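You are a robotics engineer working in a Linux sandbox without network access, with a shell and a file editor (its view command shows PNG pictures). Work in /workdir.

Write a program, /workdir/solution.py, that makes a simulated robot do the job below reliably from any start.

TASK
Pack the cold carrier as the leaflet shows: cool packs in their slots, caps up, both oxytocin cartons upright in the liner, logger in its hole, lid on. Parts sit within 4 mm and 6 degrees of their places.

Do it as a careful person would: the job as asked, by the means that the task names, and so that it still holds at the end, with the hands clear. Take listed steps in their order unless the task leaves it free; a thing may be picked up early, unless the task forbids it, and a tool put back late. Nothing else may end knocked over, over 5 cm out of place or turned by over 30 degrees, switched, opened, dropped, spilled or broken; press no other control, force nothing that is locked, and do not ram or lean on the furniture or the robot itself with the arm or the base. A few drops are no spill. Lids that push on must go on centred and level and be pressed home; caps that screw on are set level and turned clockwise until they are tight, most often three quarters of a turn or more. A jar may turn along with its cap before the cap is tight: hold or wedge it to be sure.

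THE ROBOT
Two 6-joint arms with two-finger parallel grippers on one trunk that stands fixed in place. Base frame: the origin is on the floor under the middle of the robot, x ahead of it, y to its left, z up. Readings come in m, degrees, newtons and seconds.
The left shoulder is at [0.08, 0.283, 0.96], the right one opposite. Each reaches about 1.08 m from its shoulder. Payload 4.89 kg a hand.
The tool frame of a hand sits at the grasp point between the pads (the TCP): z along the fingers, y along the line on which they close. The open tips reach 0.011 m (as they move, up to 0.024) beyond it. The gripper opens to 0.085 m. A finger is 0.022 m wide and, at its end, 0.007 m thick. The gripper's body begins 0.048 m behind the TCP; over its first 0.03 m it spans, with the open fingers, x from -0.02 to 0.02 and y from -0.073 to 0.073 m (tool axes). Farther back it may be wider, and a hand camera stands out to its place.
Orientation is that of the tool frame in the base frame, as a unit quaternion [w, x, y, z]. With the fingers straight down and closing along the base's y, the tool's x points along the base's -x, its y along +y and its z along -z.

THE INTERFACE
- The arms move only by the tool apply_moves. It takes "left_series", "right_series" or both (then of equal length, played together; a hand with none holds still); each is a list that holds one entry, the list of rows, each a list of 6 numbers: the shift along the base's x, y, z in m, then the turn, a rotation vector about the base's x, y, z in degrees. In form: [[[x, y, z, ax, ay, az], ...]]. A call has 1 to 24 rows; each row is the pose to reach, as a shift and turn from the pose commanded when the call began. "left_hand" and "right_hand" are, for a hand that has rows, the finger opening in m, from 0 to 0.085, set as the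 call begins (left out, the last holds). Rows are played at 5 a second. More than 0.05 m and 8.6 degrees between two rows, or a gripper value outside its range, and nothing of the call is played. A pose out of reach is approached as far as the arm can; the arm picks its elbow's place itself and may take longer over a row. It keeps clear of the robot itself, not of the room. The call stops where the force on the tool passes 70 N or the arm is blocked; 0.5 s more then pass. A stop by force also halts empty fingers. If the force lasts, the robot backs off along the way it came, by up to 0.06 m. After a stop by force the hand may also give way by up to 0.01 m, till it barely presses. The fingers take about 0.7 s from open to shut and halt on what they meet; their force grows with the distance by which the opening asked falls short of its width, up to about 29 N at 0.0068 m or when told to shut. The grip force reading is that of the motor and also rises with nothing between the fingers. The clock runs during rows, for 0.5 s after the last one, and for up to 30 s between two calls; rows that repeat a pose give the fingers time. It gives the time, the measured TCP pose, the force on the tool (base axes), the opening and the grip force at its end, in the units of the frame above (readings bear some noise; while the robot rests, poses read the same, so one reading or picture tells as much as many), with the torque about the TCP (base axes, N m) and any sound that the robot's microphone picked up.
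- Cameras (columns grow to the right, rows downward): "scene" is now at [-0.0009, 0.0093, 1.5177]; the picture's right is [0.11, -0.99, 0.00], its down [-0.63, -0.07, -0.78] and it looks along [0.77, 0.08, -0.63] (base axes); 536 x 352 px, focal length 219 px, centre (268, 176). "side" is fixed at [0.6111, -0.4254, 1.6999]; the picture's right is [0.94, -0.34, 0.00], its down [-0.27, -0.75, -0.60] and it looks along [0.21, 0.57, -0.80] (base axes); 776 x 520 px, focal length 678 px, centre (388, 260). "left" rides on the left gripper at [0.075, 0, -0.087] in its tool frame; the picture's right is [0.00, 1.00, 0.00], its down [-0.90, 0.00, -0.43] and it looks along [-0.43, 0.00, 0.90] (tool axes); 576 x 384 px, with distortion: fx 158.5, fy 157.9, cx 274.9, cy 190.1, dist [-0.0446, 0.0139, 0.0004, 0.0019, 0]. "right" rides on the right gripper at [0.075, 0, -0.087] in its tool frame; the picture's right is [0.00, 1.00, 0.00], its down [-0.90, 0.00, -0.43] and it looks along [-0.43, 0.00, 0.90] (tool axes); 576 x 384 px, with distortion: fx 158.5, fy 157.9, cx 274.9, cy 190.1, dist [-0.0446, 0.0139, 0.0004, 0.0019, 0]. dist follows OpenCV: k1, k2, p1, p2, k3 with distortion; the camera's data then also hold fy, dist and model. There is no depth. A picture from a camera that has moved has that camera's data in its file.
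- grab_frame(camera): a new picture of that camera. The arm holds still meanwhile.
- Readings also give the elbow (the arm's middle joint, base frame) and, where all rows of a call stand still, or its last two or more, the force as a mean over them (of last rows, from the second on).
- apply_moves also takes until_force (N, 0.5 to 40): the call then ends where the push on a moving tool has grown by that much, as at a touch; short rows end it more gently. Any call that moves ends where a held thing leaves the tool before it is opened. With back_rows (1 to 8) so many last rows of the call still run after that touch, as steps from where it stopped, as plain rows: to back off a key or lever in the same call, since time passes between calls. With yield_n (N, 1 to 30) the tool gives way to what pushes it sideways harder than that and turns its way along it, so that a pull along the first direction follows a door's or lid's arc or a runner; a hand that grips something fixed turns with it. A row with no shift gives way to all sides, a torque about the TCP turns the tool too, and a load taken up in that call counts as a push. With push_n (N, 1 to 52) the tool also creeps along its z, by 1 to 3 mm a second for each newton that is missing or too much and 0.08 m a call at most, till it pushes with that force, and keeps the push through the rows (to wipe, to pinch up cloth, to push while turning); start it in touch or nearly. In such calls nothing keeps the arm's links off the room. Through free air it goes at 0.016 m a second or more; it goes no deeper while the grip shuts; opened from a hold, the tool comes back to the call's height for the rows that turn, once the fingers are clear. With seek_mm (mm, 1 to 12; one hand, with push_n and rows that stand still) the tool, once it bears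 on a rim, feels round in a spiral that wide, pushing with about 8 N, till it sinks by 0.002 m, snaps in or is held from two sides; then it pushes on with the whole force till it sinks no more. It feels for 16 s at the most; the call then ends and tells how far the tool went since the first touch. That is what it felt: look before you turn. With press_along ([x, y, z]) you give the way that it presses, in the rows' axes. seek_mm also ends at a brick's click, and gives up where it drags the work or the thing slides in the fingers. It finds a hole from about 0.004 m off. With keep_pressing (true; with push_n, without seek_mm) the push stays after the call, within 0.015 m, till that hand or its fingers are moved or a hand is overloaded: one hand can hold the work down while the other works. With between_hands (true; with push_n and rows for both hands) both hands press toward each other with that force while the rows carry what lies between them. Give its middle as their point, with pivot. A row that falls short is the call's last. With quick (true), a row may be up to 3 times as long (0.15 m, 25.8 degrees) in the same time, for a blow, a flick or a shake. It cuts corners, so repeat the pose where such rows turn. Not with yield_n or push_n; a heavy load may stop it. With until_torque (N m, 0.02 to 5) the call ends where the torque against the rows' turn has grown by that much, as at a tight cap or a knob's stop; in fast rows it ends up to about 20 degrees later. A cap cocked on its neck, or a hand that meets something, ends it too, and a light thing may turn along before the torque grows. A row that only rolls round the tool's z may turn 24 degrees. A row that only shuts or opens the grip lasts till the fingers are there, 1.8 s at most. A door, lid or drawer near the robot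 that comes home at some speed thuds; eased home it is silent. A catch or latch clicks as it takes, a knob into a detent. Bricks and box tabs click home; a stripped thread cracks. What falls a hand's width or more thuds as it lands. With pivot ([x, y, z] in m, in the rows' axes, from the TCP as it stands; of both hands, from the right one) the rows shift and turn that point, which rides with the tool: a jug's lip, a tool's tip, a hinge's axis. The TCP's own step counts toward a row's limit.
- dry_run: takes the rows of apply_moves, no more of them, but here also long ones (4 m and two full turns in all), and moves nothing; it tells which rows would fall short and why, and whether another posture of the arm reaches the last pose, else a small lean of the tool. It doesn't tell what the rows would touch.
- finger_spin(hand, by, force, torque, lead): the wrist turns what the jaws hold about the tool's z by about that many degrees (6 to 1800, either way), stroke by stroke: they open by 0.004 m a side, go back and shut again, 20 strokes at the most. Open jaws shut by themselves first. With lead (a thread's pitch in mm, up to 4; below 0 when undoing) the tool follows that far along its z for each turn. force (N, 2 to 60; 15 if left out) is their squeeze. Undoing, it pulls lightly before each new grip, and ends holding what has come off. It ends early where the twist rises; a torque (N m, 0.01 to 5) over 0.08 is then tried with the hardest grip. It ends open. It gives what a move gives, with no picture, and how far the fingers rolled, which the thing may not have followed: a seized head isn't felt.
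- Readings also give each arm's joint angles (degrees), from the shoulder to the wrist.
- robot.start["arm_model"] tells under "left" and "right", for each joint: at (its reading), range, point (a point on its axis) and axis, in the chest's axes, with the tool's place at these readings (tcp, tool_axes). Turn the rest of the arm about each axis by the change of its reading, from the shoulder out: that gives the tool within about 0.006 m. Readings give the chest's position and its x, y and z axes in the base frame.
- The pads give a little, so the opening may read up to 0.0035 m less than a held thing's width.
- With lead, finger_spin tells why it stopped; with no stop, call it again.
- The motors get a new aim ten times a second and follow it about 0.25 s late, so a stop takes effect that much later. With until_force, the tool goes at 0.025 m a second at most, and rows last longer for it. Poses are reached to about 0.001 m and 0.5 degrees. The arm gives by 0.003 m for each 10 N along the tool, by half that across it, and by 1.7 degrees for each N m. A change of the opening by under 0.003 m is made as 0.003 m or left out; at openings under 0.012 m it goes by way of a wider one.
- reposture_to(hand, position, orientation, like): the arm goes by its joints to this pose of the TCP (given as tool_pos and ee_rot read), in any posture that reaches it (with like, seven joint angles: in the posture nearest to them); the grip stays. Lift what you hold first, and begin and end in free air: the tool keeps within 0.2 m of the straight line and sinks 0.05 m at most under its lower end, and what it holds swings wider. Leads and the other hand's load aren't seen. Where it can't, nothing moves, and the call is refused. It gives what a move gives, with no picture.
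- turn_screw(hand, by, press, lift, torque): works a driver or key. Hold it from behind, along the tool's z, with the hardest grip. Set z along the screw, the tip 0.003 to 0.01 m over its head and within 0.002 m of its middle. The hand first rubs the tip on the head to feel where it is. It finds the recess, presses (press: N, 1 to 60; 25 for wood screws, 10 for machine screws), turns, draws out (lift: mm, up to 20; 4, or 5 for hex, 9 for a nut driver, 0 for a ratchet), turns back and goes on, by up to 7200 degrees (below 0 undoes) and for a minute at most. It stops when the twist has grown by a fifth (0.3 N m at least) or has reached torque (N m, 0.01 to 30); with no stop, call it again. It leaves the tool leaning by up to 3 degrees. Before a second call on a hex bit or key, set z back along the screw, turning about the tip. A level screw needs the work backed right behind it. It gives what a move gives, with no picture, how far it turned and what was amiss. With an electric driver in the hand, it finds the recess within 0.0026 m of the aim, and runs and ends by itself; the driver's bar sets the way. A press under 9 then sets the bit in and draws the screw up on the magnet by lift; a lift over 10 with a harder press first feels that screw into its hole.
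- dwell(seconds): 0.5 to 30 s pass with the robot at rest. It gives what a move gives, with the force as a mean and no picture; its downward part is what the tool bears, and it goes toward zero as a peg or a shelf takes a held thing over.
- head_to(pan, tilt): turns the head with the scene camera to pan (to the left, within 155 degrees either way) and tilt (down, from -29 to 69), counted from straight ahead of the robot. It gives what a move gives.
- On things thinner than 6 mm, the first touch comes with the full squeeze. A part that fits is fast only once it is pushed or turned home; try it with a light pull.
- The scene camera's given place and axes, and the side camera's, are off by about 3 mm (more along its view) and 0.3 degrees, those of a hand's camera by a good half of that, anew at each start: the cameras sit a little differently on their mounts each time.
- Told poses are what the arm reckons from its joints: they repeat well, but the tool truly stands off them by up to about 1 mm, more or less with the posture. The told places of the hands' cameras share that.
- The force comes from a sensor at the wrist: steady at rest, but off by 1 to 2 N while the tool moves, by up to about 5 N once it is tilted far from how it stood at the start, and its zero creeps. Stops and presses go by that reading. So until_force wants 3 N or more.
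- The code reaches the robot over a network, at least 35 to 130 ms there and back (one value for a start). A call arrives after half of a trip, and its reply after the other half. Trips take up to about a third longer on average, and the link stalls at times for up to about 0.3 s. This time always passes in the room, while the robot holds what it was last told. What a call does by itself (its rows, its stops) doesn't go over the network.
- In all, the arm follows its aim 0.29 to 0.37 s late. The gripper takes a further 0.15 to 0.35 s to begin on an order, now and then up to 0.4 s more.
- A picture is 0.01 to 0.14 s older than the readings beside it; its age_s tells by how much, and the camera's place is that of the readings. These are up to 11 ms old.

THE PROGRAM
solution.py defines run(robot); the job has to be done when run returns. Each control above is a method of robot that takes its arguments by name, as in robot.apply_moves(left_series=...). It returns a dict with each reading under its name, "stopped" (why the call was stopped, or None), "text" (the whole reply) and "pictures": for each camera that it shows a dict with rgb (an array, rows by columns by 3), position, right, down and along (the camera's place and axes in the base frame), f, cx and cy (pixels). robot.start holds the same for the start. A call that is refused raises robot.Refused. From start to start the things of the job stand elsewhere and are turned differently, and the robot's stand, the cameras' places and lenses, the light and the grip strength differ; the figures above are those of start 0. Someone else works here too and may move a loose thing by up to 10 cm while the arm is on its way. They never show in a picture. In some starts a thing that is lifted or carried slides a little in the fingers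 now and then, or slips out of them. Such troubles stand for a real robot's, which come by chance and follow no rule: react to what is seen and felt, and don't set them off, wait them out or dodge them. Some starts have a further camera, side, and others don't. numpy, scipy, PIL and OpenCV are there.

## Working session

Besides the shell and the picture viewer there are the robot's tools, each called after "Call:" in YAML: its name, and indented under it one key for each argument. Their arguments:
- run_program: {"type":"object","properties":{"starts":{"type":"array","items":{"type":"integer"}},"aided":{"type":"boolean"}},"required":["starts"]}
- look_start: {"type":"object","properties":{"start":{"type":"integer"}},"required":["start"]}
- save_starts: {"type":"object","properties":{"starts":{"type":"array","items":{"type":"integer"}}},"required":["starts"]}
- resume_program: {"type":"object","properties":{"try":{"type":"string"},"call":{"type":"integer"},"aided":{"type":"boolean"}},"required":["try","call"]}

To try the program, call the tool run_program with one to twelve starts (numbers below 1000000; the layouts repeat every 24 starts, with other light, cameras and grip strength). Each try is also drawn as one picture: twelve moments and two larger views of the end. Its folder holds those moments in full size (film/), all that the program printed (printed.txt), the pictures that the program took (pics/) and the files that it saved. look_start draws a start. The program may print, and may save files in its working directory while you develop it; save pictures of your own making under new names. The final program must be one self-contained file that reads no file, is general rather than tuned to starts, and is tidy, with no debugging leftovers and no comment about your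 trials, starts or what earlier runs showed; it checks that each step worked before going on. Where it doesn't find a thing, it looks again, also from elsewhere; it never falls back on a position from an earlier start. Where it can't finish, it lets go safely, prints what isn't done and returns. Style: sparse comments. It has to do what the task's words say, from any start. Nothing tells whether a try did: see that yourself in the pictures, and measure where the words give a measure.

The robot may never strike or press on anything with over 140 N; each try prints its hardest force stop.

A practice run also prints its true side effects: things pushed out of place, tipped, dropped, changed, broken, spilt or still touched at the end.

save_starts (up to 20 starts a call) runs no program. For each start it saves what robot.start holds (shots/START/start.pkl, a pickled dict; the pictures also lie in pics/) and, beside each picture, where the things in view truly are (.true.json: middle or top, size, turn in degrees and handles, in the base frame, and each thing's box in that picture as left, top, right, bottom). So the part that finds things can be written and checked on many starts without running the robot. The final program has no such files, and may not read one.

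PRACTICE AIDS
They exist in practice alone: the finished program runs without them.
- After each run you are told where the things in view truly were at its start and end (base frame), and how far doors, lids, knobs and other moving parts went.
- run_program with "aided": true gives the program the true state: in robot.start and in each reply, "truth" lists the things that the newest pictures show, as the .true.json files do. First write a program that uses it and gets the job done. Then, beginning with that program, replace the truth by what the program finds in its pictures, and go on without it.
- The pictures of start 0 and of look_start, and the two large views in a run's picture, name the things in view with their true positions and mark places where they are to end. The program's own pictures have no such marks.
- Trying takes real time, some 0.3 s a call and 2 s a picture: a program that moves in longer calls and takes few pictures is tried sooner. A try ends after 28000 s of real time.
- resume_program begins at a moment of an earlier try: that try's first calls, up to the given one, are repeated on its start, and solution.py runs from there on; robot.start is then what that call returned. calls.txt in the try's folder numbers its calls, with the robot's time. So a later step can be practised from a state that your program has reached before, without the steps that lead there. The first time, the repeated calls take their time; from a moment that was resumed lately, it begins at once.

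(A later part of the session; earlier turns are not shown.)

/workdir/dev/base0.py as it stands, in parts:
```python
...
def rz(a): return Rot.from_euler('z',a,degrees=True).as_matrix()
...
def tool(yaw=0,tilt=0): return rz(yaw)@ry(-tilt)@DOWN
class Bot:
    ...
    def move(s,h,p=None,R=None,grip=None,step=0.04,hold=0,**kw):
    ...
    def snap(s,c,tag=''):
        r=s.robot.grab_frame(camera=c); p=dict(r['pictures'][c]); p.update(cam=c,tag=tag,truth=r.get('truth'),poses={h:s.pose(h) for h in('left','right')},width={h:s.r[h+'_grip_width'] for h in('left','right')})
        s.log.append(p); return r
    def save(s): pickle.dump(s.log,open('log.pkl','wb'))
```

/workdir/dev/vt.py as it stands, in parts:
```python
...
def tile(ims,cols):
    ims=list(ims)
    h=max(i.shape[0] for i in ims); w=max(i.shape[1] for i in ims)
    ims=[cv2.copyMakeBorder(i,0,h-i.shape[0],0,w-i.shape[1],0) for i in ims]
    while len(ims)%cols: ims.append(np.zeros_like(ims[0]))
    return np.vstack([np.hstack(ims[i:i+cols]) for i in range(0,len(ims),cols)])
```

```bash
cd /workdir; grep -v -e '^chest' -e '^head' -e 'joints allow' runs/006_start0/printed.txt | sed 's/; the commanded pose now.*//; s/the force on the tool changed by as much as was asked/FORCE/' | cut -c1-260 | awk 'NR<=150' | sed -E 's/ \[[-0-9. ]+\] F / F /' | cut -c1-230
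```

```text
right t 1.9 p [ 0.4999 -0.4002  1.15  ] err [-0.1 -0.2  0. ] F [0.2, 0.6, 0.1] T [-0.08, 0.04, 0.0] w 0.0853 0.1 None
left t 4.0 p [0.7025 0.2431 1.0703] err [ 0.2 -0.3  0.2] F [0.1, 0.7, -0.2] T [-0.11, 0.02, -0.01] w 0.0804 0.0 None
left t 5.4 p [0.7026 0.2428 0.9906] err [ 0.3 -0.6  0.5] F [0.0, 0.4, 0.3] T [-0.07, 0.0, 0.0] w 0.0804 0.1 None
left t 8.1 p [0.703  0.2427 0.9502] err [ 0.7 -0.7  0.1] F [0.0, 0.2, 0.5] T [-0.02, 0.0, 0.01] w 0.0804 0.0 None
left t 11.0 p [0.703  0.2427 0.9504] err [ 0.7 -0.7  0.3] F [0.1, -0.3, 0.5] T [0.01, -0.04, 0.01] w 0.064 23.4 None
left t 12.4 p [0.7024 0.2429 0.9797] err [ 0.1 -0.5 -0.4] F [-0.2, 0.1, -1.4] T [-0.02, -0.03, -0.01] w 0.064 23.4 None
left t 14.1 p [0.7024 0.2429 1.07  ] err [ 0.1 -0.5 -0.1] F [0.1, 0.0, -1.6] T [-0.01, 0.01, -0.02] w 0.064 23.2 None
left t 16.3 p [0.7843 0.0893 1.0703] err [-0.1 -0.1  0.2] F [-0.2, 0.2, -1.1] T [-0.04, -0.03, 0.0] w 0.064 22.7 None
left t 17.8 p [0.7843 0.0889 1.0483] err [-0.1 -0.5  0.2] F [-0.2, 0.5, -1.4] T [-0.07, -0.03, 0.01] w 0.064 23.4 None
   TRUTH [([0.784, 0.089, 1.005], -84.0, 0, [0.952, 1.058]), ([0.755, 0.243, 0.907], -90.0, 0, [0.854, 0.96]), ([0.807, 0.243, 0.907], -90.0, 0, [0.854, 0.96]), ([0.859, 0.243, 0.907], -90.0, 0, [0.854, 0.96]), ([0.781, 0.243, 0.8
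left t 22.4 p [0.7848 0.089  0.9658] err [ 0.4 -0.4 -0.3] F [-0.2, 0.3, -0.8] T [-0.04, -0.03, 0.01] w 0.064 23.2 None
.379]
   TRUTH [([0.784, 0.089, 0.922], -84.0, 0, [0.869, 0.976]), ([0.755, 0.243, 0.907], -90.0, 0, [0.854, 0.96]), ([0.807, 0.243, 0.907], -90.0, 0, [0.854, 0.96]), ([0.859, 0.243, 0.907], -90.0, 0, [0.854, 0.96]), ([0.781, 0.243, 0.8
left t 24.8 p [0.7848 0.089  0.9659] err [ 0.4 -0.4 -0.2] F [-0.2, 0.0, 0.5] T [0.0, -0.02, 0.01] w 0.0725 0.1 None
.379]
   TRUTH [([0.784, 0.089, 0.917], -83.0, 0, [0.864, 0.97]), ([0.755, 0.243, 0.907], -90.0, 0, [0.854, 0.96]), ([0.807, 0.243, 0.907], -90.0, 0, [0.854, 0.96]), ([0.859, 0.243, 0.907], -90.0, 0, [0.854, 0.96]), ([0.781, 0.243, 0.86
left t 26.4 p [0.7846 0.0888 1.0299] err [ 0.2 -0.6 -0.2] F [0.0, 0.2, -0.2] T [-0.03, -0.01, -0.01] w 0.0725 0.0 None
left t 28.6 p [0.754  0.243  1.0701] err [-0.3 -0.1  0. ] F [-0.8, 0.1, 0.1] T [-0.03, -0.08, 0.02] w 0.0804 0.2 None
left t 30.2 p [0.7543 0.2431 0.9899] err [ 0.  -0.  -0.2] F [-0.9, 0.2, 0.8] T [-0.04, -0.09, 0.0] w 0.0804 0.1 None
left t 32.9 p [0.7542 0.2426 0.95  ] err [-0.1 -0.5 -0.1] F [-0.5, 0.1, 0.7] T [-0.01, -0.05, 0.02] w 0.0804 0.0 None
left t 35.5 p [0.7542 0.2426 0.9502] err [-0.1 -0.5  0.1] F [-0.6, 0.0, 1.1] T [-0.01, -0.05, 0.03] w 0.064 23.4 None
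left t 36.9 p [0.7548 0.2428 0.9805] err [ 0.5 -0.3  0.4] F [-1.2, 0.4, -1.3] T [-0.06, -0.17, -0.01] w 0.064 23.4 None
left t 38.6 p [0.7547 0.2431 1.0703] err [ 0.4 -0.   0.2] F [-0.8, 0.3, -0.9] T [-0.04, -0.08, -0.01] w 0.064 23.2 None
left t 40.8 p [0.6916 0.0792 1.0706] err [ 0.7 -0.2  0.5] F [-1.0, 0.2, -0.6] T [-0.05, -0.09, 0.02] w 0.064 23.9 None
left t 42.4 p [0.6909 0.0794 1.0482] err [-0.  -0.   0.1] F [-0.9, 0.3, -0.4] T [-0.02, -0.08, 0.0] w 0.064 23.0 None
   TRUTH [([0.784, 0.089, 0.917], -83.0, 0, [0.864, 0.97]), ([0.691, 0.08, 1.005], -84.0, 0, [0.952, 1.058]), ([0.807, 0.243, 0.907], -90.0, 0, [0.854, 0.96]), ([0.859, 0.243, 0.907], -90.0, 0, [0.854, 0.96]), ([0.781, 0.243, 0.86
left t 46.9 p [0.6914 0.0791 0.9684] err [ 0.5 -0.3  0.3] F [-1.1, 0.0, -0.4] T [0.01, -0.08, 0.02] w 0.064 22.8 None
.379]
   TRUTH [([0.784, 0.089, 0.917], -83.0, 0, [0.864, 0.97]), ([0.692, 0.08, 0.925], -84.0, 0, [0.872, 0.978]), ([0.807, 0.243, 0.907], -90.0, 0, [0.854, 0.96]), ([0.859, 0.243, 0.907], -90.0, 0, [0.854, 0.96]), ([0.781, 0.243, 0.86
left t 49.2 p [0.6914 0.0791 0.9684] err [ 0.5 -0.3  0.3] F [-1.1, 0.1, 0.8] T [-0.01, -0.13, 0.01] w 0.0725 0.0 None
.379]
   TRUTH [([0.784, 0.089, 0.917], -83.0, 0, [0.864, 0.97]), ([0.692, 0.079, 0.917], -83.0, 0, [0.864, 0.97]), ([0.807, 0.243, 0.907], -90.0, 0, [0.854, 0.96]), ([0.859, 0.243, 0.907], -90.0, 0, [0.854, 0.96]), ([0.781, 0.243, 0.86
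left t 50.8 p [0.691  0.0792 1.0302] err [ 0.1 -0.2  0.1] F [-1.2, 0.1, 0.1] T [-0.02, -0.15, -0.01] w 0.0725 0.0 None
left t 54.6 p [0.8064 0.2425 1.0703] err [ 0.2 -0.3  0.2] F [-0.2, -0.1, 0.0] T [0.02, -0.04, 0.0] w 0.0363 0.1 None
left t 55.8 p [0.8067 0.2427 0.996 ] err [ 0.5 -0.  -0.1] F [-0.2, 0.1, 0.3] T [-0.02, -0.04, 0.01] w 0.0363 0.1 None
left t 58.5 p [0.8062 0.2426 0.956 ] err [-0.  -0.1 -0.1] F [0.0, 0.0, 0.4] T [-0.01, -0.02, 0.02] w 0.0363 0.0 None
left t 61.2 p [0.8062 0.2426 0.9561] err [-0.  -0.1  0. ] F [0.0, -0.2, 0.7] T [0.0, -0.01, 0.02] w 0.0199 25.4 None
left t 62.6 p [0.8063 0.2427 0.9863] err [ 0.1 -0.   0.2] F [0.2, -0.1, -1.7] T [0.02, 0.0, 0.01] w 0.0199 25.7 None
left t 64.3 p [0.8067 0.2427 1.0703] err [ 0.5 -0.   0.2] F [-0.2, 0.0, -1.2] T [-0.01, -0.04, -0.01] w 0.0199 26.0 None
left t 68.1 p [0.7433 0.0385 1.0707] err [0.6 0.8 0.6] F [0.9, 3.1, 1.2] T [0.22, -0.05, 0.09] w 0.0199 24.9 None
left t 69.7 p [0.7418 0.0379 1.0631] err [-0.9  0.2  9. ] F [-3.5, 2.7, 15.8] T [0.25, -0.11, 0.1] w 0.0199 25.4 None
   TRUTH [([0.774, 0.025, 0.917], -102.0, 1, [0.864, 0.97]), ([0.682, 0.046, 0.917], -101.0, 0, [0.864, 0.97]), ([0.743, 0.038, 1.014], 6.0, 2, [0.96, 1.068]), ([0.859, 0.243, 0.907], -90.0, 0, [0.854, 0.96]), ([0.781, 0.243, 0.86
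left t 71.0 p [0.7419 0.0376 1.0628] err [-0.8 -0.1 90.7] F [-0.4, 1.4, 1.9] T [0.08, -0.01, 0.05] w 0.0199 26.1 stopped in row 1 (left hand): FORCE
0001, 1.0]]
stopped in row 1 (left hand): FORCE
   TRUTH [([0.774, 0.025, 0.917], -102.0, 0, [0.864, 0.97]), ([0.682, 0.046, 0.917], -101.0, 0, [0.864, 0.97]), ([0.743, 0.038, 1.014], 7.0, 2, [0.96, 1.069]), ([0.859, 0.243, 0.907], -90.0, 0, [0.854, 0.96]), ([0.781, 0.243, 0.86
left t 73.5 p [0.7427 0.0373 1.063 ] err [ 0.8 -0.3  0.2] F [-0.4, -0.3, 0.0] T [0.02, -0.06, 0.01] w 0.0283 0.0 None
.379]
   TRUTH [([0.774, 0.026, 0.917], -102.0, 1, [0.864, 0.97]), ([0.681, 0.046, 0.917], -102.0, 0, [0.864, 0.97]), ([0.731, 0.049, 0.917], -29.0, 24, [0.863, 0.97]), ([0.859, 0.243, 0.907], -90.0, 0, [0.854, 0.96]), ([0.781, 0.243, 0
left t 74.9 p [0.7439 0.0372 1.0298] err [ 1.2 -0.5 -0.3] F [0.6, 0.2, 0.5] T [-0.04, 0.09, 0.01] w 0.0283 0.0 None
left t 77.3 p [0.8595 0.2427 1.0598] err [ 1.1  0.2 -0.3] F [-0.8, 0.0, 0.4] T [0.01, -0.08, 0.02] w 0.08 0.1 None
left t 78.5 p [0.8591 0.2424 0.9899] err [ 0.7 -0.1 -0.2] F [-0.5, -0.2, 0.4] T [0.02, -0.05, 0.04] w 0.08 0.0 None
left t 81.2 p [0.8595 0.2429 0.95  ] err [ 1.1  0.4 -0.1] F [-0.6, -0.5, 1.1] T [0.05, -0.04, 0.04] w 0.08 0.1 None
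left t 83.9 p [0.8594 0.2429 0.9502] err [1.  0.4 0.1] F [-0.8, -0.2, 1.4] T [0.03, -0.08, 0.03] w 0.064 24.8 None
left t 85.3 p [0.8594 0.2429 0.9802] err [1.  0.4 0.1] F [-0.8, 0.1, -1.1] T [-0.01, -0.1, -0.01] w 0.064 24.7 None
left t 87.0 p [0.8593 0.2426 1.06  ] err [ 0.9  0.1 -0.1] F [-0.9, 0.1, -0.8] T [-0.04, -0.1, 0.01] w 0.064 24.7 None
left t 90.4 p [0.7338 0.1306 1.0602] err [ 1.1 -0.5  0.1] F [0.4, -0.5, -0.9] T [0.08, 0.05, 0.02] w 0.064 24.5 None
left t 91.9 p [0.7339 0.1308 1.048 ] err [ 1.2 -0.3 -0.1] F [0.7, -0.6, -1.1] T [0.08, 0.09, 0.0] w 0.064 24.5 None
   TRUTH [([0.774, 0.026, 0.917], -102.0, 1, [0.864, 0.97]), ([0.681, 0.046, 0.917], -102.0, 0, [0.864, 0.97]), ([0.731, 0.049, 0.917], -29.0, 24, [0.863, 0.97]), ([0.734, 0.132, 1.005], -174.0, 0, [0.952, 1.058]), ([0.781, 0.243,
left t 96.2 p [0.7337 0.1308 0.974 ] err [ 1.  -0.3 -0.1] F [0.4, -0.8, -0.5] T [0.15, 0.05, 0.0] w 0.064 24.3 None
.379]
   TRUTH [([0.774, 0.026, 0.917], -102.0, 1, [0.864, 0.97]), ([0.681, 0.046, 0.917], -102.0, 0, [0.864, 0.97]), ([0.731, 0.049, 0.917], -29.0, 24, [0.863, 0.97]), ([0.734, 0.132, 0.931], -174.0, 0, [0.878, 0.984]), ([0.781, 0.243,
left t 98.8 p [0.7337 0.1308 0.974 ] err [ 1.  -0.3 -0.1] F [0.6, -0.4, 0.7] T [0.09, 0.07, -0.01] w 0.0725 0.1 None
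.379]
   TRUTH [([0.774, 0.026, 0.917], -102.0, 1, [0.864, 0.97]), ([0.681, 0.046, 0.917], -102.0, 0, [0.864, 0.97]), ([0.731, 0.049, 0.917], -29.0, 24, [0.863, 0.97]), ([0.734, 0.132, 0.903], -173.0, 0, [0.85, 0.956]), ([0.781, 0.243, 
left t 100.4 p [0.7336 0.1306 1.0297] err [ 0.9 -0.5 -0.4] F [0.4, -1.1, -0.4] T [0.14, 0.04, -0.01] w 0.0725 0.0 None
left t 103.4 p [0.5508 0.4    1.1497] err [ 0.8  0.  -0.3] F [0.3, -0.2, -0.2] T [0.03, 0.05, -0.01] w 0.0853 0.0 None
right t 106.6 p [ 0.65   -0.1505  1.1005] err [ 0.  -0.5  0.5] F [0.0, -0.4, -0.3] T [0.07, -0.01, 0.02] w 0.0853 0.1 None
right t 109.4 p [ 0.7228 -0.0778  1.0708] err [0.1 0.  0.5] F [-0.2, -1.1, 0.3] T [0.14, -0.03, 0.05] w 0.0252 0.1 None
right t 110.8 p [ 0.722  -0.078   0.9779] err [-0.7 -0.2 -0.4] F [0.4, -0.7, 0.2] T [0.09, 0.07, 0.06] w 0.0252 0.1 None
right t 113.5 p [ 0.7224 -0.0781  0.9382] err [-0.3 -0.3 -0.1] F [-0.1, -0.4, 0.8] T [0.03, 0.01, 0.02] w 0.0252 0.1 None
right t 117.3 p [ 0.722  -0.0773  0.9386] err [-0.7  0.5  0.3] F [0.3, -1.2, 1.3] T [0.11, 0.04, 0.03] w 0.0508 1.6 None
right t 118.7 p [ 0.722  -0.0773  0.9681] err [-0.7  0.5 -0.2] F [0.4, -1.1, 0.1] T [0.15, 0.06, 0.03] w 0.0504 0.0 None
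right t 120.4 p [ 0.7222 -0.0772  1.0699] err [-0.5  0.6 -0.4] F [0.2, -1.0, 0.2] T [0.13, 0.03, 0.03] w 0.0504 0.0 None
right t 122.6 p [0.737  0.0863 1.0704] err [-0.1  0.6  0.1] F [0.2, -0.8, 0.1] T [0.12, 0.03, 0.03] w 0.0504 0.0 None
right t 124.1 p [0.7368 0.0858 1.0602] err [-0.3  0.1 -0.1] F [0.5, -0.8, 0.4] T [0.11, 0.08, 0.03] w 0.0504 0.2 None
   TRUTH [([0.719, -0.085, 0.893], -63.0, 0, [0.85, 0.936])]
right t 128.5 p [0.737  0.0858 0.9845] err [-0.1  0.1 54.2] F [0.3, -0.6, 1.2] T [0.04, 0.08, 0.03] w 0.0508 0.5 stopped in row 3 (right hand): FORCE
0.0, 1.0]]
stopped in row 3 (right hand): FORCE
   TRUTH [([0.719, -0.085, 0.893], -63.0, 0, [0.85, 0.936])]
right t 131.0 p [0.7372 0.085  0.9863] err [ 0.2 -0.8  1.8] F [0.5, -3.0, 3.0] T [-0.03, 0.0, 0.01] w 0.0252 1.5 None
ts allow a turn about the tool's z of: [150.0, -190.0]
   TRUTH [([0.719, -0.085, 0.893], -63.0, 0, [0.85, 0.936])]
right t 132.6 p [0.7371 0.0858 1.0301] err [-0.   0.1 -0.2] F [0.9, -0.9, -0.2] T [0.13, 0.11, 0.02] w 0.0248 0.0 None
right t 136.1 p [ 0.7977 -0.1705  1.0755] err [0.3 0.  0.2] F [-0.1, -0.1, 1.1] T [-0.08, 0.0, 0.0] w 0.0752 0.1 None
right t 137.5 p [ 0.7979 -0.1702  0.9904] err [0.5 0.3 0.1] F [-0.1, -0.5, 1.1] T [-0.03, -0.02, 0.01] w 0.0752 0.1 None
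right t 140.2 p [ 0.7974 -0.1702  0.9506] err [-0.   0.3  0.3] F [-0.1, 0.1, 1.1] T [-0.09, -0.01, 0.01] w 0.0752 0.0 None
right t 142.6 p [ 0.7973 -0.1703  0.951 ] err [-0.1  0.2  0.7] F [-0.3, -0.6, 1.5] T [-0.01, -0.02, 0.0] w 0.0556 27.7 None
right t 144.0 p [ 0.7972 -0.1704  0.9802] err [-0.2  0.1 -0.1] F [-0.1, -0.6, 0.2] T [0.03, -0.01, -0.01] w 0.0556 27.9 None
right t 145.7 p [ 0.7974 -0.1704  1.0752] err [-0.   0.1 -0.1] F [-0.1, -0.8, 0.6] T [0.03, -0.01, -0.01] w 0.0556 27.4 None
right t 149.2 p [0.7514 0.0876 1.0754] err [-0.1  0.4  0.1] F [0.8, -1.7, -0.1] T [0.23, 0.11, 0.08] w 0.0556 27.0 None
right t 150.7 p [0.7512 0.0873 1.0725] err [-0.3  0.1  0.2] F [0.6, -1.1, 0.4] T [0.15, 0.12, 0.05] w 0.0556 27.7 None
   TRUTH [([0.751, 0.087, 1.021], -84.0, 0, [0.971, 1.072]), ([0.815, -0.085, 0.9], -87.0, 0, [0.85, 0.95])]
right t 152.2 p [0.7513 0.0874 1.0659] err [-0.2  0.2 87.6] F [0.9, -1.2, 0.9] T [0.16, 0.12, 0.07] w 0.0556 28.0 stopped in row 1 (right hand): FORCE
0.0, 1.0]]
stopped in row 1 (right hand): FORCE
   TRUTH [([0.751, 0.087, 1.015], -84.0, 0, [0.965, 1.065]), ([0.815, -0.085, 0.9], -87.0, 0, [0.85, 0.95])]
right t 154.7 p [0.7513 0.0874 1.0659] err [0. 0. 0.] F [0.5, -1.0, 0.6] T [0.13, 0.09, 0.05] w 0.0655 0.1 None
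oints allow a turn about the tool's z of: [150.0, -190.0]
heard: thud
   TRUTH [([0.848, 0.219, 0.888], -16.0, 90, [0.874, 0.902]), ([0.815, -0.085, 0.9], -87.0, 0, [0.85, 0.95])]
right t 156.1 p [0.7511 0.0872 1.0299] err [-0.4 -0.  -0.4] F [0.8, -0.6, 0.4] T [0.08, 0.12, 0.04] w 0.0655 0.0 None
right t 158.3 p [ 0.8147 -0.0855  1.0755] err [ 0.3 -0.4  0.2] F [0.8, -0.7, -0.4] T [0.08, 0.09, 0.03] w 0.0756 0.0 None
right t 159.8 p [ 0.8144 -0.0851  0.9907] err [0.  0.  0.4] F [0.7, -0.7, 0.8] T [0.09, 0.14, 0.04] w 0.0756 0.0 None
right t 162.5 p [ 0.8148 -0.0857  0.9505] err [ 0.4 -0.6  0.2] F [0.2, -1.1, 0.4] T [0.15, 0.05, 0.06] w 0.0756 0.0 None
right t 164.9 p [ 0.8147 -0.0857  0.9508] err [ 0.3 -0.6  0.5] F [0.4, -1.7, 3.2] T [0.24, 0.06, 0.06] w 0.0556 28.1 None
right t 166.3 p [ 0.8144 -0.0855  0.9807] err [ 0.  -0.4  0.4] F [0.4, -0.7, -0.9] T [0.1, 0.02, 0.03] w 0.0556 27.8 None
right t 168.0 p [ 0.8144 -0.0855  1.0753] err [ 0.  -0.4  0. ] F [0.5, -0.9, -0.8] T [0.12, 0.06, 0.03] w 0.0556 27.7 None
right t 170.2 p [0.7226 0.0845 1.075 ] err [-0.1  0.4 -0.3] F [0.9, -1.5, -0.3] T [0.21, 0.12, 0.08] w 0.0556 27.5 None
right t 171.8 p [0.7227 0.0841 1.0721] err [-0.  -0.  -0.2] F [0.9, -1.3, -0.2] T [0.18, 0.13, 0.08] w 0.0556 27.6 None
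   TRUTH [([0.848, 0.219, 0.888], -16.0, 90, [0.874, 0.902]), ([0.723, 0.084, 1.021], -84.0, 1, [0.971, 1.072])]
right t 173.3 p [0.7231 0.0841 1.0656] err [ 0.4 -0.  87.3] F [0.9, -0.7, 1.0] T [0.1, 0.1, 0.06] w 0.0556 27.6 stopped in row 1 (right hand): FORCE
0.0, 1.0]]
stopped in row 1 (right hand): FORCE
   TRUTH [([0.848, 0.219, 0.888], -16.0, 90, [0.874, 0.902]), ([0.723, 0.084, 1.015], -84.0, 0, [0.965, 1.065])]
right t 175.8 p [0.7231 0.0841 1.0657] err [0.  0.  0.1] F [0.6, -1.1, 0.5] T [0.15, 0.1, 0.07] w 0.0649 0.0 None
oints allow a turn about the tool's z of: [150.0, -190.0]
heard: thud
   TRUTH [([0.848, 0.219, 0.888], -16.0, 90, [0.874, 0.902]), ([0.187, 0.1, 0.06], -62.0, 90, [0.046, 0.074])]
right t 177.2 p [0.7228 0.0843 1.0305] err [0.1 0.2 0.2] F [0.7, -1.3, 0.6] T [0.17, 0.14, 0.07] w 0.0649 0.0 None
right t 180.4 p [ 0.4995 -0.2994  1.1503] err [-0.5  0.6  0.3] F [0.1, 0.1, 0.1] T [-0.02, 0.04, 0.01] w 0.0853 0.1 None
left t 182.9 p [0.7513 0.1994 1.0992] err [ 1.3 -0.6 -0.8] F [-0.4, -0.5, 0.2] T [0.07, -0.05, 0.06] w 0.0853 0.1 None
left t 185.0 p [0.9199 0.1244 1.0595] err [ 1.1 -0.8 -0.6] F [-0.4, -0.6, 0.8] T [0.12, -0.02, 0.1] w 0.0353 0.0 None
left t 186.2 p [0.9197 0.1244 0.9842] err [ 0.9 -0.8  0.1] F [-0.8, -0.5, 1.1] T [0.09, -0.04, 0.08] w 0.0353 0.1 None
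left t 188.9 p [0.9198 0.1247 0.9441] err [ 1.  -0.5  0. ] F [-0.4, -0.5, 1.1] T [0.11, 0.02, 0.07] w 0.0353 0.0 None
left t 191.6 p [0.9199 0.1247 0.9442] err [ 1.1 -0.5  0.1] F [0.1, -0.3, 1.2] T [0.1, 0.05, 0.05] w 0.0176 29.3 None
left t 193.0 p [0.92   0.1245 0.9737] err [ 1.2 -0.7 -0.4] F [-0.7, -0.7, 0.1] T [0.11, -0.06, 0.09] w 0.0176 29.0 None
left t 194.7 p [0.9197 0.1249 1.0605] err [ 0.9 -0.3  0.4] F [-0.4, -0.9, 0.2] T [0.13, -0.01, 0.09] w 0.0176 29.0 None
left t 197.3 p [0.6955 0.0307 1.0597] err [ 1.  -0.3 -0.4] F [-0.3, -0.9, 0.6] T [0.14, 0.03, 0.09] w 0.0176 28.5 None
left t 198.8 p [0.6955 0.0306 1.0598] err [ 1.  -0.4 -0.3] F [-0.4, -1.0, 0.3] T [0.14, -0.01, 0.11] w 0.0176 28.7 None
   TRUTH [([0.695, 0.031, 1.012], -118.0, 0, [0.97, 1.054]), ([0.919, 0.125, 0.861], -118.0, 0, [0.85, 0.872])]
left t 200.5 p [0.6959 0.0305 1.0522] err [ 1.4 -0.5 82.1] F [-0.5, -0.8, 1.2] T [0.12, -0.05, 0.09] w 0.0176 29.3 stopped in row 1 (left hand): FORCE
 0.0, 1.0]]
stopped in row 1 (left hand): FORCE
   TRUTH [([0.695, 0.031, 1.004], -118.0, 0, [0.962, 1.046]), ([0.919, 0.125, 0.861], -118.0, 0, [0.85, 0.872])]
left t 202.8 p [0.6959 0.0305 1.0522] err [0. 0. 0.] F [-0.6, -1.0, 0.6] T [0.15, -0.05, 0.11] w 0.0269 0.0 None
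3809]
   TRUTH [([0.71, 0.021, 0.897], -22.0, 51, [0.86, 0.933]), ([0.919, 0.125, 0.861], -118.0, 0, [0.85, 0.872])]
left t 204.2 p [0.6934 0.0312 1.0304] err [-1.1  0.2  0.3] F [-0.7, -0.6, 1.0] T [0.12, -0.04, 0.09] w 0.0269 0.0 None
left t 207.2 p [0.5496 0.4004 1.15  ] err [-0.4  0.4  0. ] F [0.4, -0.4, 0.0] T [0.06, 0.04, 0.02] w 0.0853 0.0 None
right t 209.3 p [ 0.6997 -0.1493  1.1003] err [-0.3  0.7  0.3] F [0.6, -1.4, 0.0] T [0.18, 0.07, 0.1] w 0.0853 0.1 None
right t 211.8 p [ 0.9325 -0.0704  1.0451] err [-0.2  0.2 -0.2] F [0.7, -1.6, 0.4] T [0.2, 0.11, 0.11] w 0.0853 0.1 None
right t 213.3 p [ 0.9321 -0.0704  0.9573] err [-0.6  0.2  0. ] F [0.7, -1.7, 0.9] T [0.22, 0.14, 0.12] w 0.0853 0.0 None
right t 216.0 p [ 0.9321 -0.0702  0.9175] err [-0.6  0.4  0.2] F [0.9, -1.6, 0.7] T [0.21, 0.16, 0.12] w 0.0853 0.2 None
right t 218.4 p [ 0.9322 -0.0704  0.9182] err [-0.5  0.2  0.9] F [0.4, -1.9, 2.3] T [0.39, 0.15, 0.19] w 0.0699 26.5 None
right t 219.8 p [ 0.9321 -0.0705  0.9469] err [-0.6  0.1 -0.4] F [0.2, -1.7, -1.6] T [0.22, 0.03, 0.11] w 0.0699 26.6 None
right t 221.5 p [ 0.9328 -0.0707  1.0451] err [ 0.1 -0.1 -0.2] F [0.6, -1.7, -1.3] T [0.21, 0.08, 0.11] w 0.0699 26.2 None
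right t 224.2 p [0.7369 0.0855 1.0454] err [-0.2 -0.2  0.1] F [1.2, -1.8, -0.8] T [0.22, 0.19, 0.14] w 0.0699 26.4 None
right t 225.7 p [0.7369 0.0855 1.0453] err [-0.2 -0.2  0. ] F [1.3, -1.8, -0.8] T [0.21, 0.22, 0.14] w 0.0699 25.8 None
```

View /workdir/runs/006_start0/film.png

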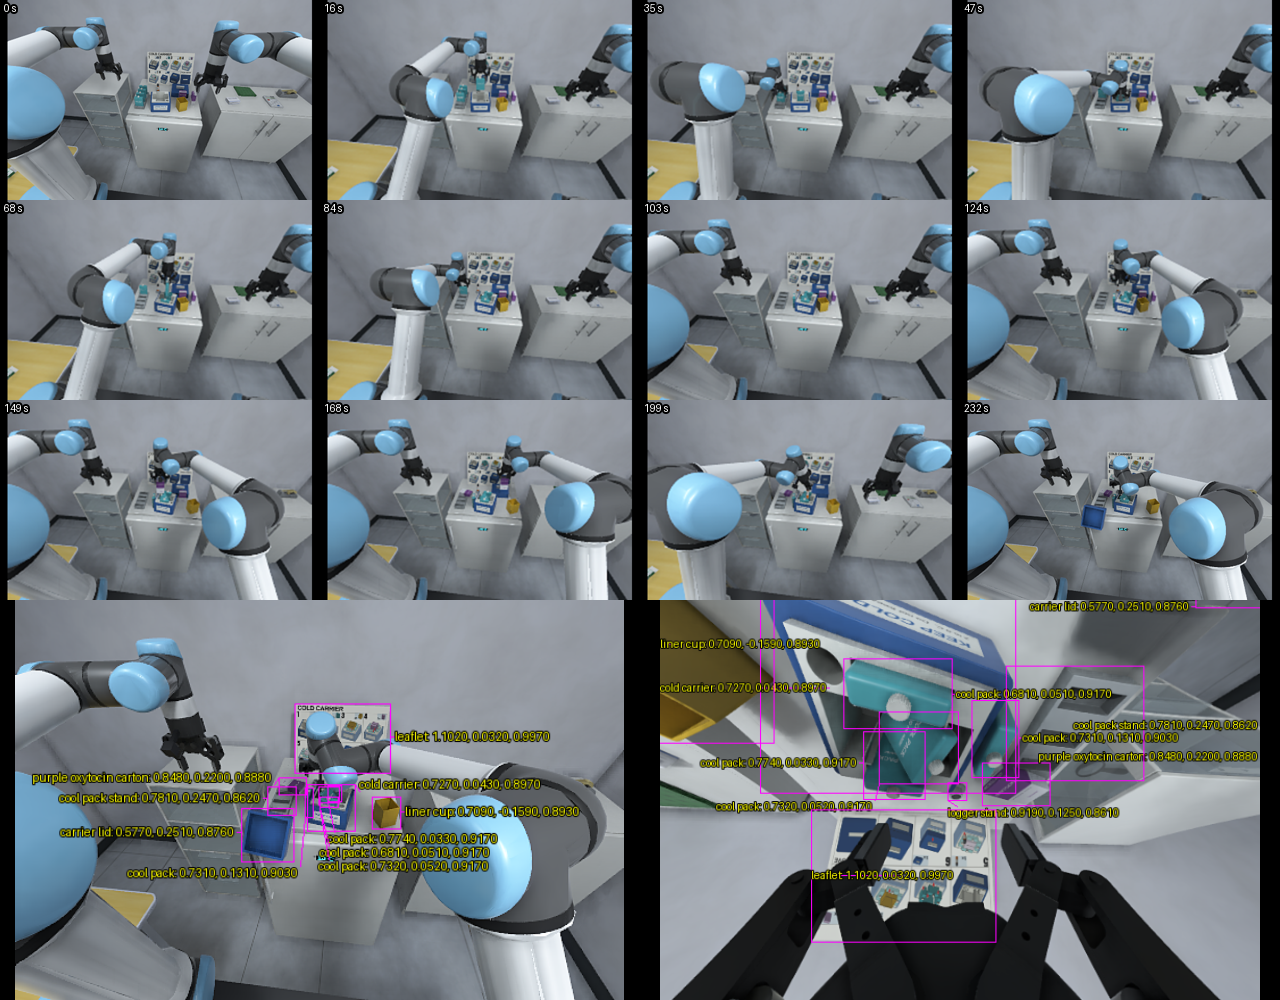

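```bash
cd /workdir; cat > t.py <<'E'
import sys; sys.path.insert(0,'dev')
from vt import *
L=pickle.load(open('runs/006_start0/log.pkl','rb'))
print(len(L))
c=lambda i:L[i]['rgb'][40:300,130:430,::-1]
cv2.imwrite('view/a.png',cv2.resize(tile([c(i) for i in (0,1,2,4,5, 11,12,16,17,18, 28,29,30,31,36, 37,38,50,52,57, 58,59,60,61,62)],5),None,fx=1.1,fy=1.1))
E
python3 t.py
```

```text
63
```

View /workdir/view/a.png

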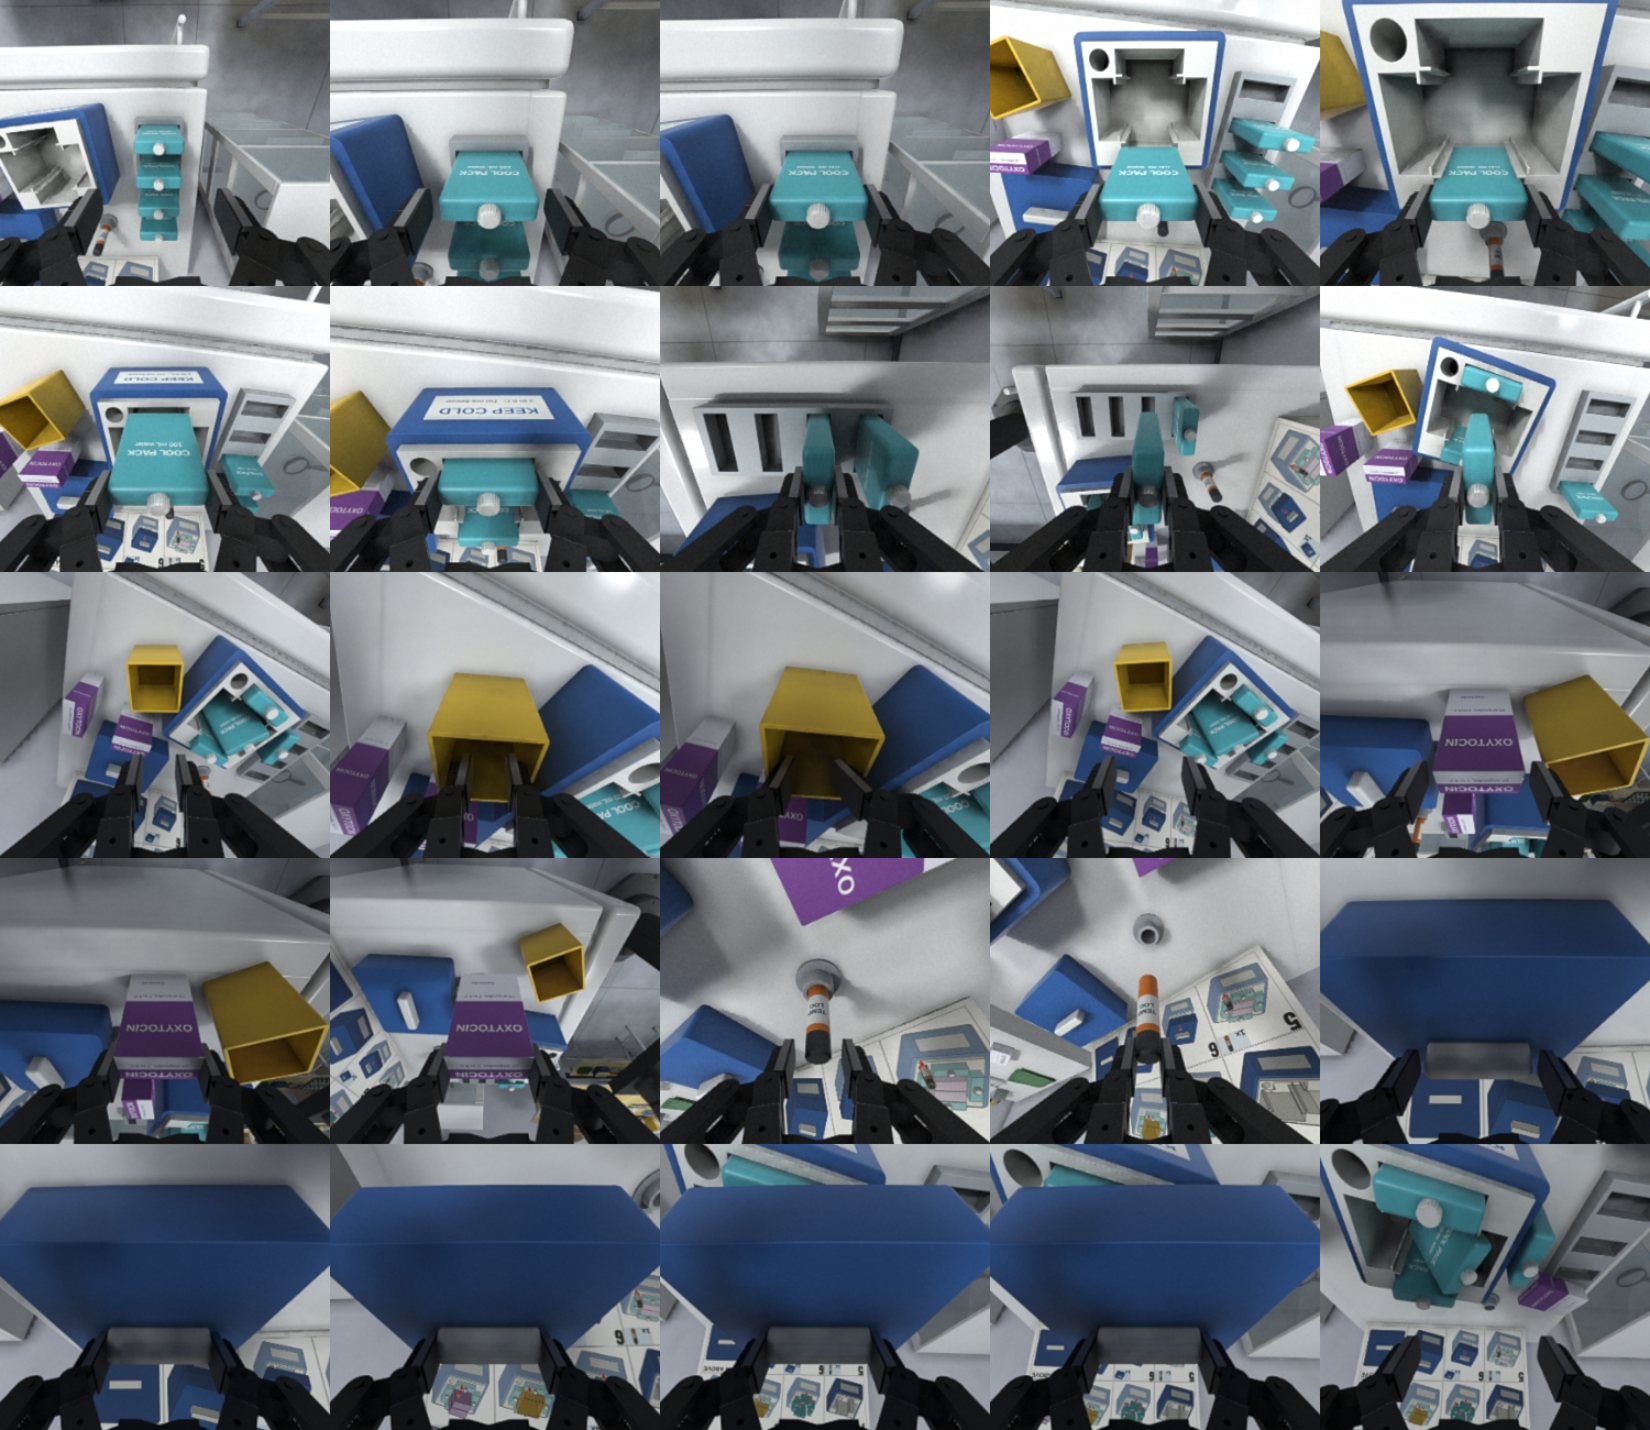

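```bash
cd /workdir; cat dev/base0.py | sed "s/        print(h,'t'.*/        if kw or grip is not None: print(h,s.r['t'],m[0],'F',s.r[h+'_wrist_force'],'w',s.r[h+'_grip_width'],s.r[h+'_grasp_force'],(s.r['stopped'] or '')[:60],s.r.get('heard',''))/" > solution.py; cat >> solution.py <<'E'
def run(robot):
    b=Bot(robot)
    OFF={'left':np.array([-0.35,0.78,-0.1])*1e-3,'right':np.array([0.2,-0.5,-0.3])*1e-3}
    C=np.array([.73733,.08517,.85]); RC=rz(-83.92)
    def go(h,p,R=None,**k):
        p=np.array(p)-OFF[h]; return b.move(h,p,R,**k)
    def tr(name):
        r=robot.grab_frame(camera='side'); print('   TRUTH',[(np.round(RC.T@(t['centre']-C)*1e3,1)[:2].tolist(),t['yaw'],t['tilt'],t['foot_top_z']) for t in r['truth'] if t['name'].endswith(name) and np.linalg.norm((t['centre']-C)[:2])<0.1])
    def pp(h,name,xy,z,yaw,tilt,w_open,w_shut,w_rel,slot,yaw2,zs,zrel,zt=1.085,off=0,f=5):
        R=tool(yaw,tilt); xy=np.array(xy)+off*rz(yaw)[:2,0]; go(h,[*xy,zt],R,grip=w_open,hold=2)
        go(h,[*xy,z+0.04]); go(h,[*xy,z],until_force=6,hold=2)
        b.move(h,grip=w_shut,hold=5)
        go(h,[*xy,z+0.03],step=0.015); go(h,[*xy,zt],hold=2)
        t=C+RC@np.array([*slot,0])*1e-3+off*rz(yaw2)[:,0]
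        go(h,[t[0],t[1],zt],tool(yaw2,tilt),hold=2); go(h,[t[0],t[1],zs],hold=3); b.snap(h,'above'); tr(name)
        r=go(h,[t[0],t[1],zrel],until_force=f,hold=2); b.snap(h,'in'); tr(name)
        if name=='lid':
            for f in (10,20):
                r=go(h,[t[0],t[1],zrel-0.005],until_force=f,hold=2); tr(name)
        r=b.move(h,grip=w_rel,hold=5); tr(name)
        go(h,[t[0],t[1],1.05],hold=2); b.snap(h,'after')
    b.move('right',[0.5,-0.4,1.15])
    pp('left','pack',(.70192,.24419),0.950,0,0,0.08,0.055,0.072,(0,47),6.08,1.048,0.966)
    pp('left','pack',(.75392,.24390),0.950,0,15,0.08,0.055,0.072,(0,-47),6.08,1.048,0.968)
    pp('left','pack',(.80590,.24353),0.956,-90,0,0.036,0.01,0.028,(47,0),6.08,1.054,0.972)
    pp('left','pack',(.85801,.24331),0.950,0,15,0.08,0.055,0.072,(-47,0),-83.92,1.048,0.974,1.08)
    b.move('left',[0.55,0.4,1.15],tool(0,0),grip=0.085)
    b.move('right',[0.65,-0.15,1.1])
    pp('right','cup',(.72286,-.0783),0.938,23.3,10,0.082,0.055,0.072,(0,0),6.08,1.066,0.984,off=-0.02)
    pp('right','carton',(.79762,-.1710),0.950,91.7,20,0.075,0.048,0.063,(0,14.7),6.08,1.075,0.988,1.08,off=0.003)
    pp('right','carton',(.8146,-.0856),0.950,2.9,20,0.075,0.048,0.063,(0,-14.7),6.08,1.075,0.988,1.08,off=-0.012)
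    b.move('right',[0.5,-0.3,1.15],tool(0,0),grip=0.085)
    b.move('left',[0.75,0.2,1.1],tool(-30,20))
    pp('left','logger',(.91849,.1260),0.944,-38.9,25,0.035,0.005,0.026,(48.56,-48.56),-38.9,1.05,0.985,1.07,off=-0.005)
    b.move('left',[0.55,0.4,1.15],tool(0,0),grip=0.085)
    b.move('right',[0.7,-0.15,1.1],tool(0,25))
    pp('right','lid',(.93287,-.07113),0.917,-1.8,32,0.085,0.06,0.085,(0,0),6.08,1.045,0.99,1.048)
    b.move('right',[0.6,-0.15,1.1],tool(0,25)); b.snap('right','end')
    b.save()
E
```

```text
(no output)
```

Call:
run_program:
  starts: [0]
  aided: true

```text
start 0: the program ran to its end; ended at 234 s after 166 calls; force stops 0; side effects: cc logger on the floor; picture: runs/007_start0/film.png
truly, at the start (base frame, m): cold carrier middle [0.738, 0.085, 0.897], turned -84.0 degrees; cool pack middle [0.703, 0.244, 0.907], turned -90.0 degrees; cool pack middle [0.755, 0.243, 0.907], turned -90.0 degrees; cool pack middle [0.807, 0.243, 0.907], turned -90.0 degrees; cool pack middle [0.859, 0.243, 0.907], turned -90.0 degrees; liner cup middle [0.723, -0.078, 0.893], turned -67.0 degrees; purple oxytocin carton middle [0.797, -0.17, 0.9], turned 2.0 degrees; purple oxytocin carton middle [0.815, -0.085, 0.9], turned -87.0 degrees; temperature logger middle [0.919, 0.125, 0.896], turned -118.0 degrees; carrier lid middle [0.932, -0.071, 0.886], turned -92.0 degrees; cool pack stand middle [0.781, 0.243, 0.862], turned -90.0 degrees
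truly, at the end (base frame, m): cold carrier middle [0.718, 0.186, 0.897], turned -84.0 degrees; cool pack middle [0.765, 0.19, 0.917], turned -84.0 degrees; cool pack middle [0.672, 0.18, 0.917], turned -84.0 degrees; cool pack middle [0.724, 0.138, 0.917], turned 6.0 degrees; cool pack middle [0.713, 0.233, 0.917], turned -174.0 degrees; liner cup middle [0.719, 0.181, 0.978], turned -84.0 degrees; purple oxytocin carton middle [0.745, -0.025, 0.864], turned 32.0 degrees; purple oxytocin carton middle [0.655, 0.047, 0.864], turned -84.0 degrees; temperature logger middle [0.705, -0.441, 0.009], turned -39.0 degrees; carrier lid middle [0.759, 0.074, 0.944], turned -93.0 degrees; cool pack stand middle [0.771, 0.306, 0.862], turned -84.0 degrees
0.755  0.086  1.0711] F [0.6, -4.3, 1.2] w 0.0561 28.2 stopped in row 1 (right hand): the force on the tool changed 
   TRUTH [([1.7, 14.6], -84.0, 1, [0.97, 1.071])]
right 151.1 [0.7548 0.0871 1.071 ] F [1.0, -1.7, 0.4] w 0.0628 0.6  
   TRUTH [([2.8, 15.5], -82.0, 1, [0.97, 1.071])]
right 154.7 [ 0.8016 -0.0844  1.0805] F [0.7, -0.8, -0.2] w 0.0748 0.1  
right 158.8 [ 0.8019 -0.0845  0.9501] F [0.7, -0.9, 0.4] w 0.0748 0.2  
right 161.3 [ 0.8019 -0.0843  0.9507] F [0.5, -0.2, 3.2] w 0.0561 27.5  
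   TRUTH [([-0.4, -14.4], -85.0, 1, [0.975, 1.075])]
right 169.4 [0.7094 0.0833 1.0706] F [0.9, -2.6, 1.4] w 0.0561 27.7 stopped in row 1 (right hand): the force on the tool changed 
   TRUTH [([-0.4, -14.4], -85.0, 1, [0.97, 1.07])]
right 171.7 [0.71   0.0834 1.0708] F [0.5, -1.5, 0.3] w 0.0628 0.4  
   TRUTH [([1.5, -15.6], -82.0, 3, [0.968, 1.071])]
right 176.3 [ 0.5007 -0.2989  1.1497] F [0.0, -0.2, -0.6] w 0.0848 0.1  
left 180.8 [0.9148 0.1278 1.0701] F [-0.5, -0.8, 0.4] w 0.0357 0.0  
left 184.8 [0.915  0.1279 0.9443] F [-0.4, -0.5, 1.1] w 0.0357 0.0  
left 187.1 [0.915  0.1279 0.9443] F [-0.5, -0.6, 0.8] w 0.0176 29.5  
   TRUTH [([49.4, -47.8], -118.0, 0, [0.96, 1.044])]
left 196.7 [0.6909 0.0341 1.0243] F [-1.0, -0.5, 2.3] w 0.0176 28.8 stopped in row 2 (left hand): the force on the tool changed  
   TRUTH [([49.4, -47.8], -118.0, 0, [0.934, 1.018])]
left 199.2 [0.6909 0.0341 1.0243] F [-0.5, -0.8, 0.7] w 0.0265 0.0  
   TRUTH [([50.2, -49.9], -116.0, 4, [0.933, 1.018])]
left 203.6 [0.5501 0.3996 1.1495] F [-0.3, -0.2, -0.1] w 0.0853 0.0  
right 208.3 [ 0.933  -0.0693  1.048 ] F [1.1, -1.7, 0.1] w 0.0848 0.0  
right 212.3 [ 0.9331 -0.0694  0.9173] F [1.0, -1.8, 0.9] w 0.0848 0.1  
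right 214.6 [ 0.9329 -0.0692  0.9179] F [-0.2, -2.1, 2.8] w 0.0699 27.2  
   TRUTH [([0.2, 0.6], -84.0, 0, [0.978, 1.05])]
right 223.6 [0.7379 0.0858 1.03  ] F [1.1, -3.9, 0.6] w 0.0699 27.0 stopped in row 1 (right hand): the force on the tool changed 
   TRUTH [([-0.9, -0.2], -84.0, 0, [0.962, 1.034])]
right 225.1 [0.7382 0.0858 1.0298] F [0.4, -4.2, 1.2] w 0.0699 27.9 stopped in row 1 (right hand): the force on the tool changed 
   TRUTH [([-0.8, 0.8], -84.0, 0, [0.962, 1.034])]
right 226.7 [0.7379 0.0854 1.0287] F [0.7, -5.4, 1.9] w 0.0699 28.3 stopped in row 1 (right hand): the force on the tool changed 
   TRUTH [([0.2, 0.6], -84.0, 1, [0.96, 1.034])]
right 229.9 [0.7379 0.0851 1.0284] F [0.8, -2.5, -0.1] w 0.0853 0.1  
   TRUTH [([4.1, -0.8], -84.0, 7, [0.944, 1.034])]
```

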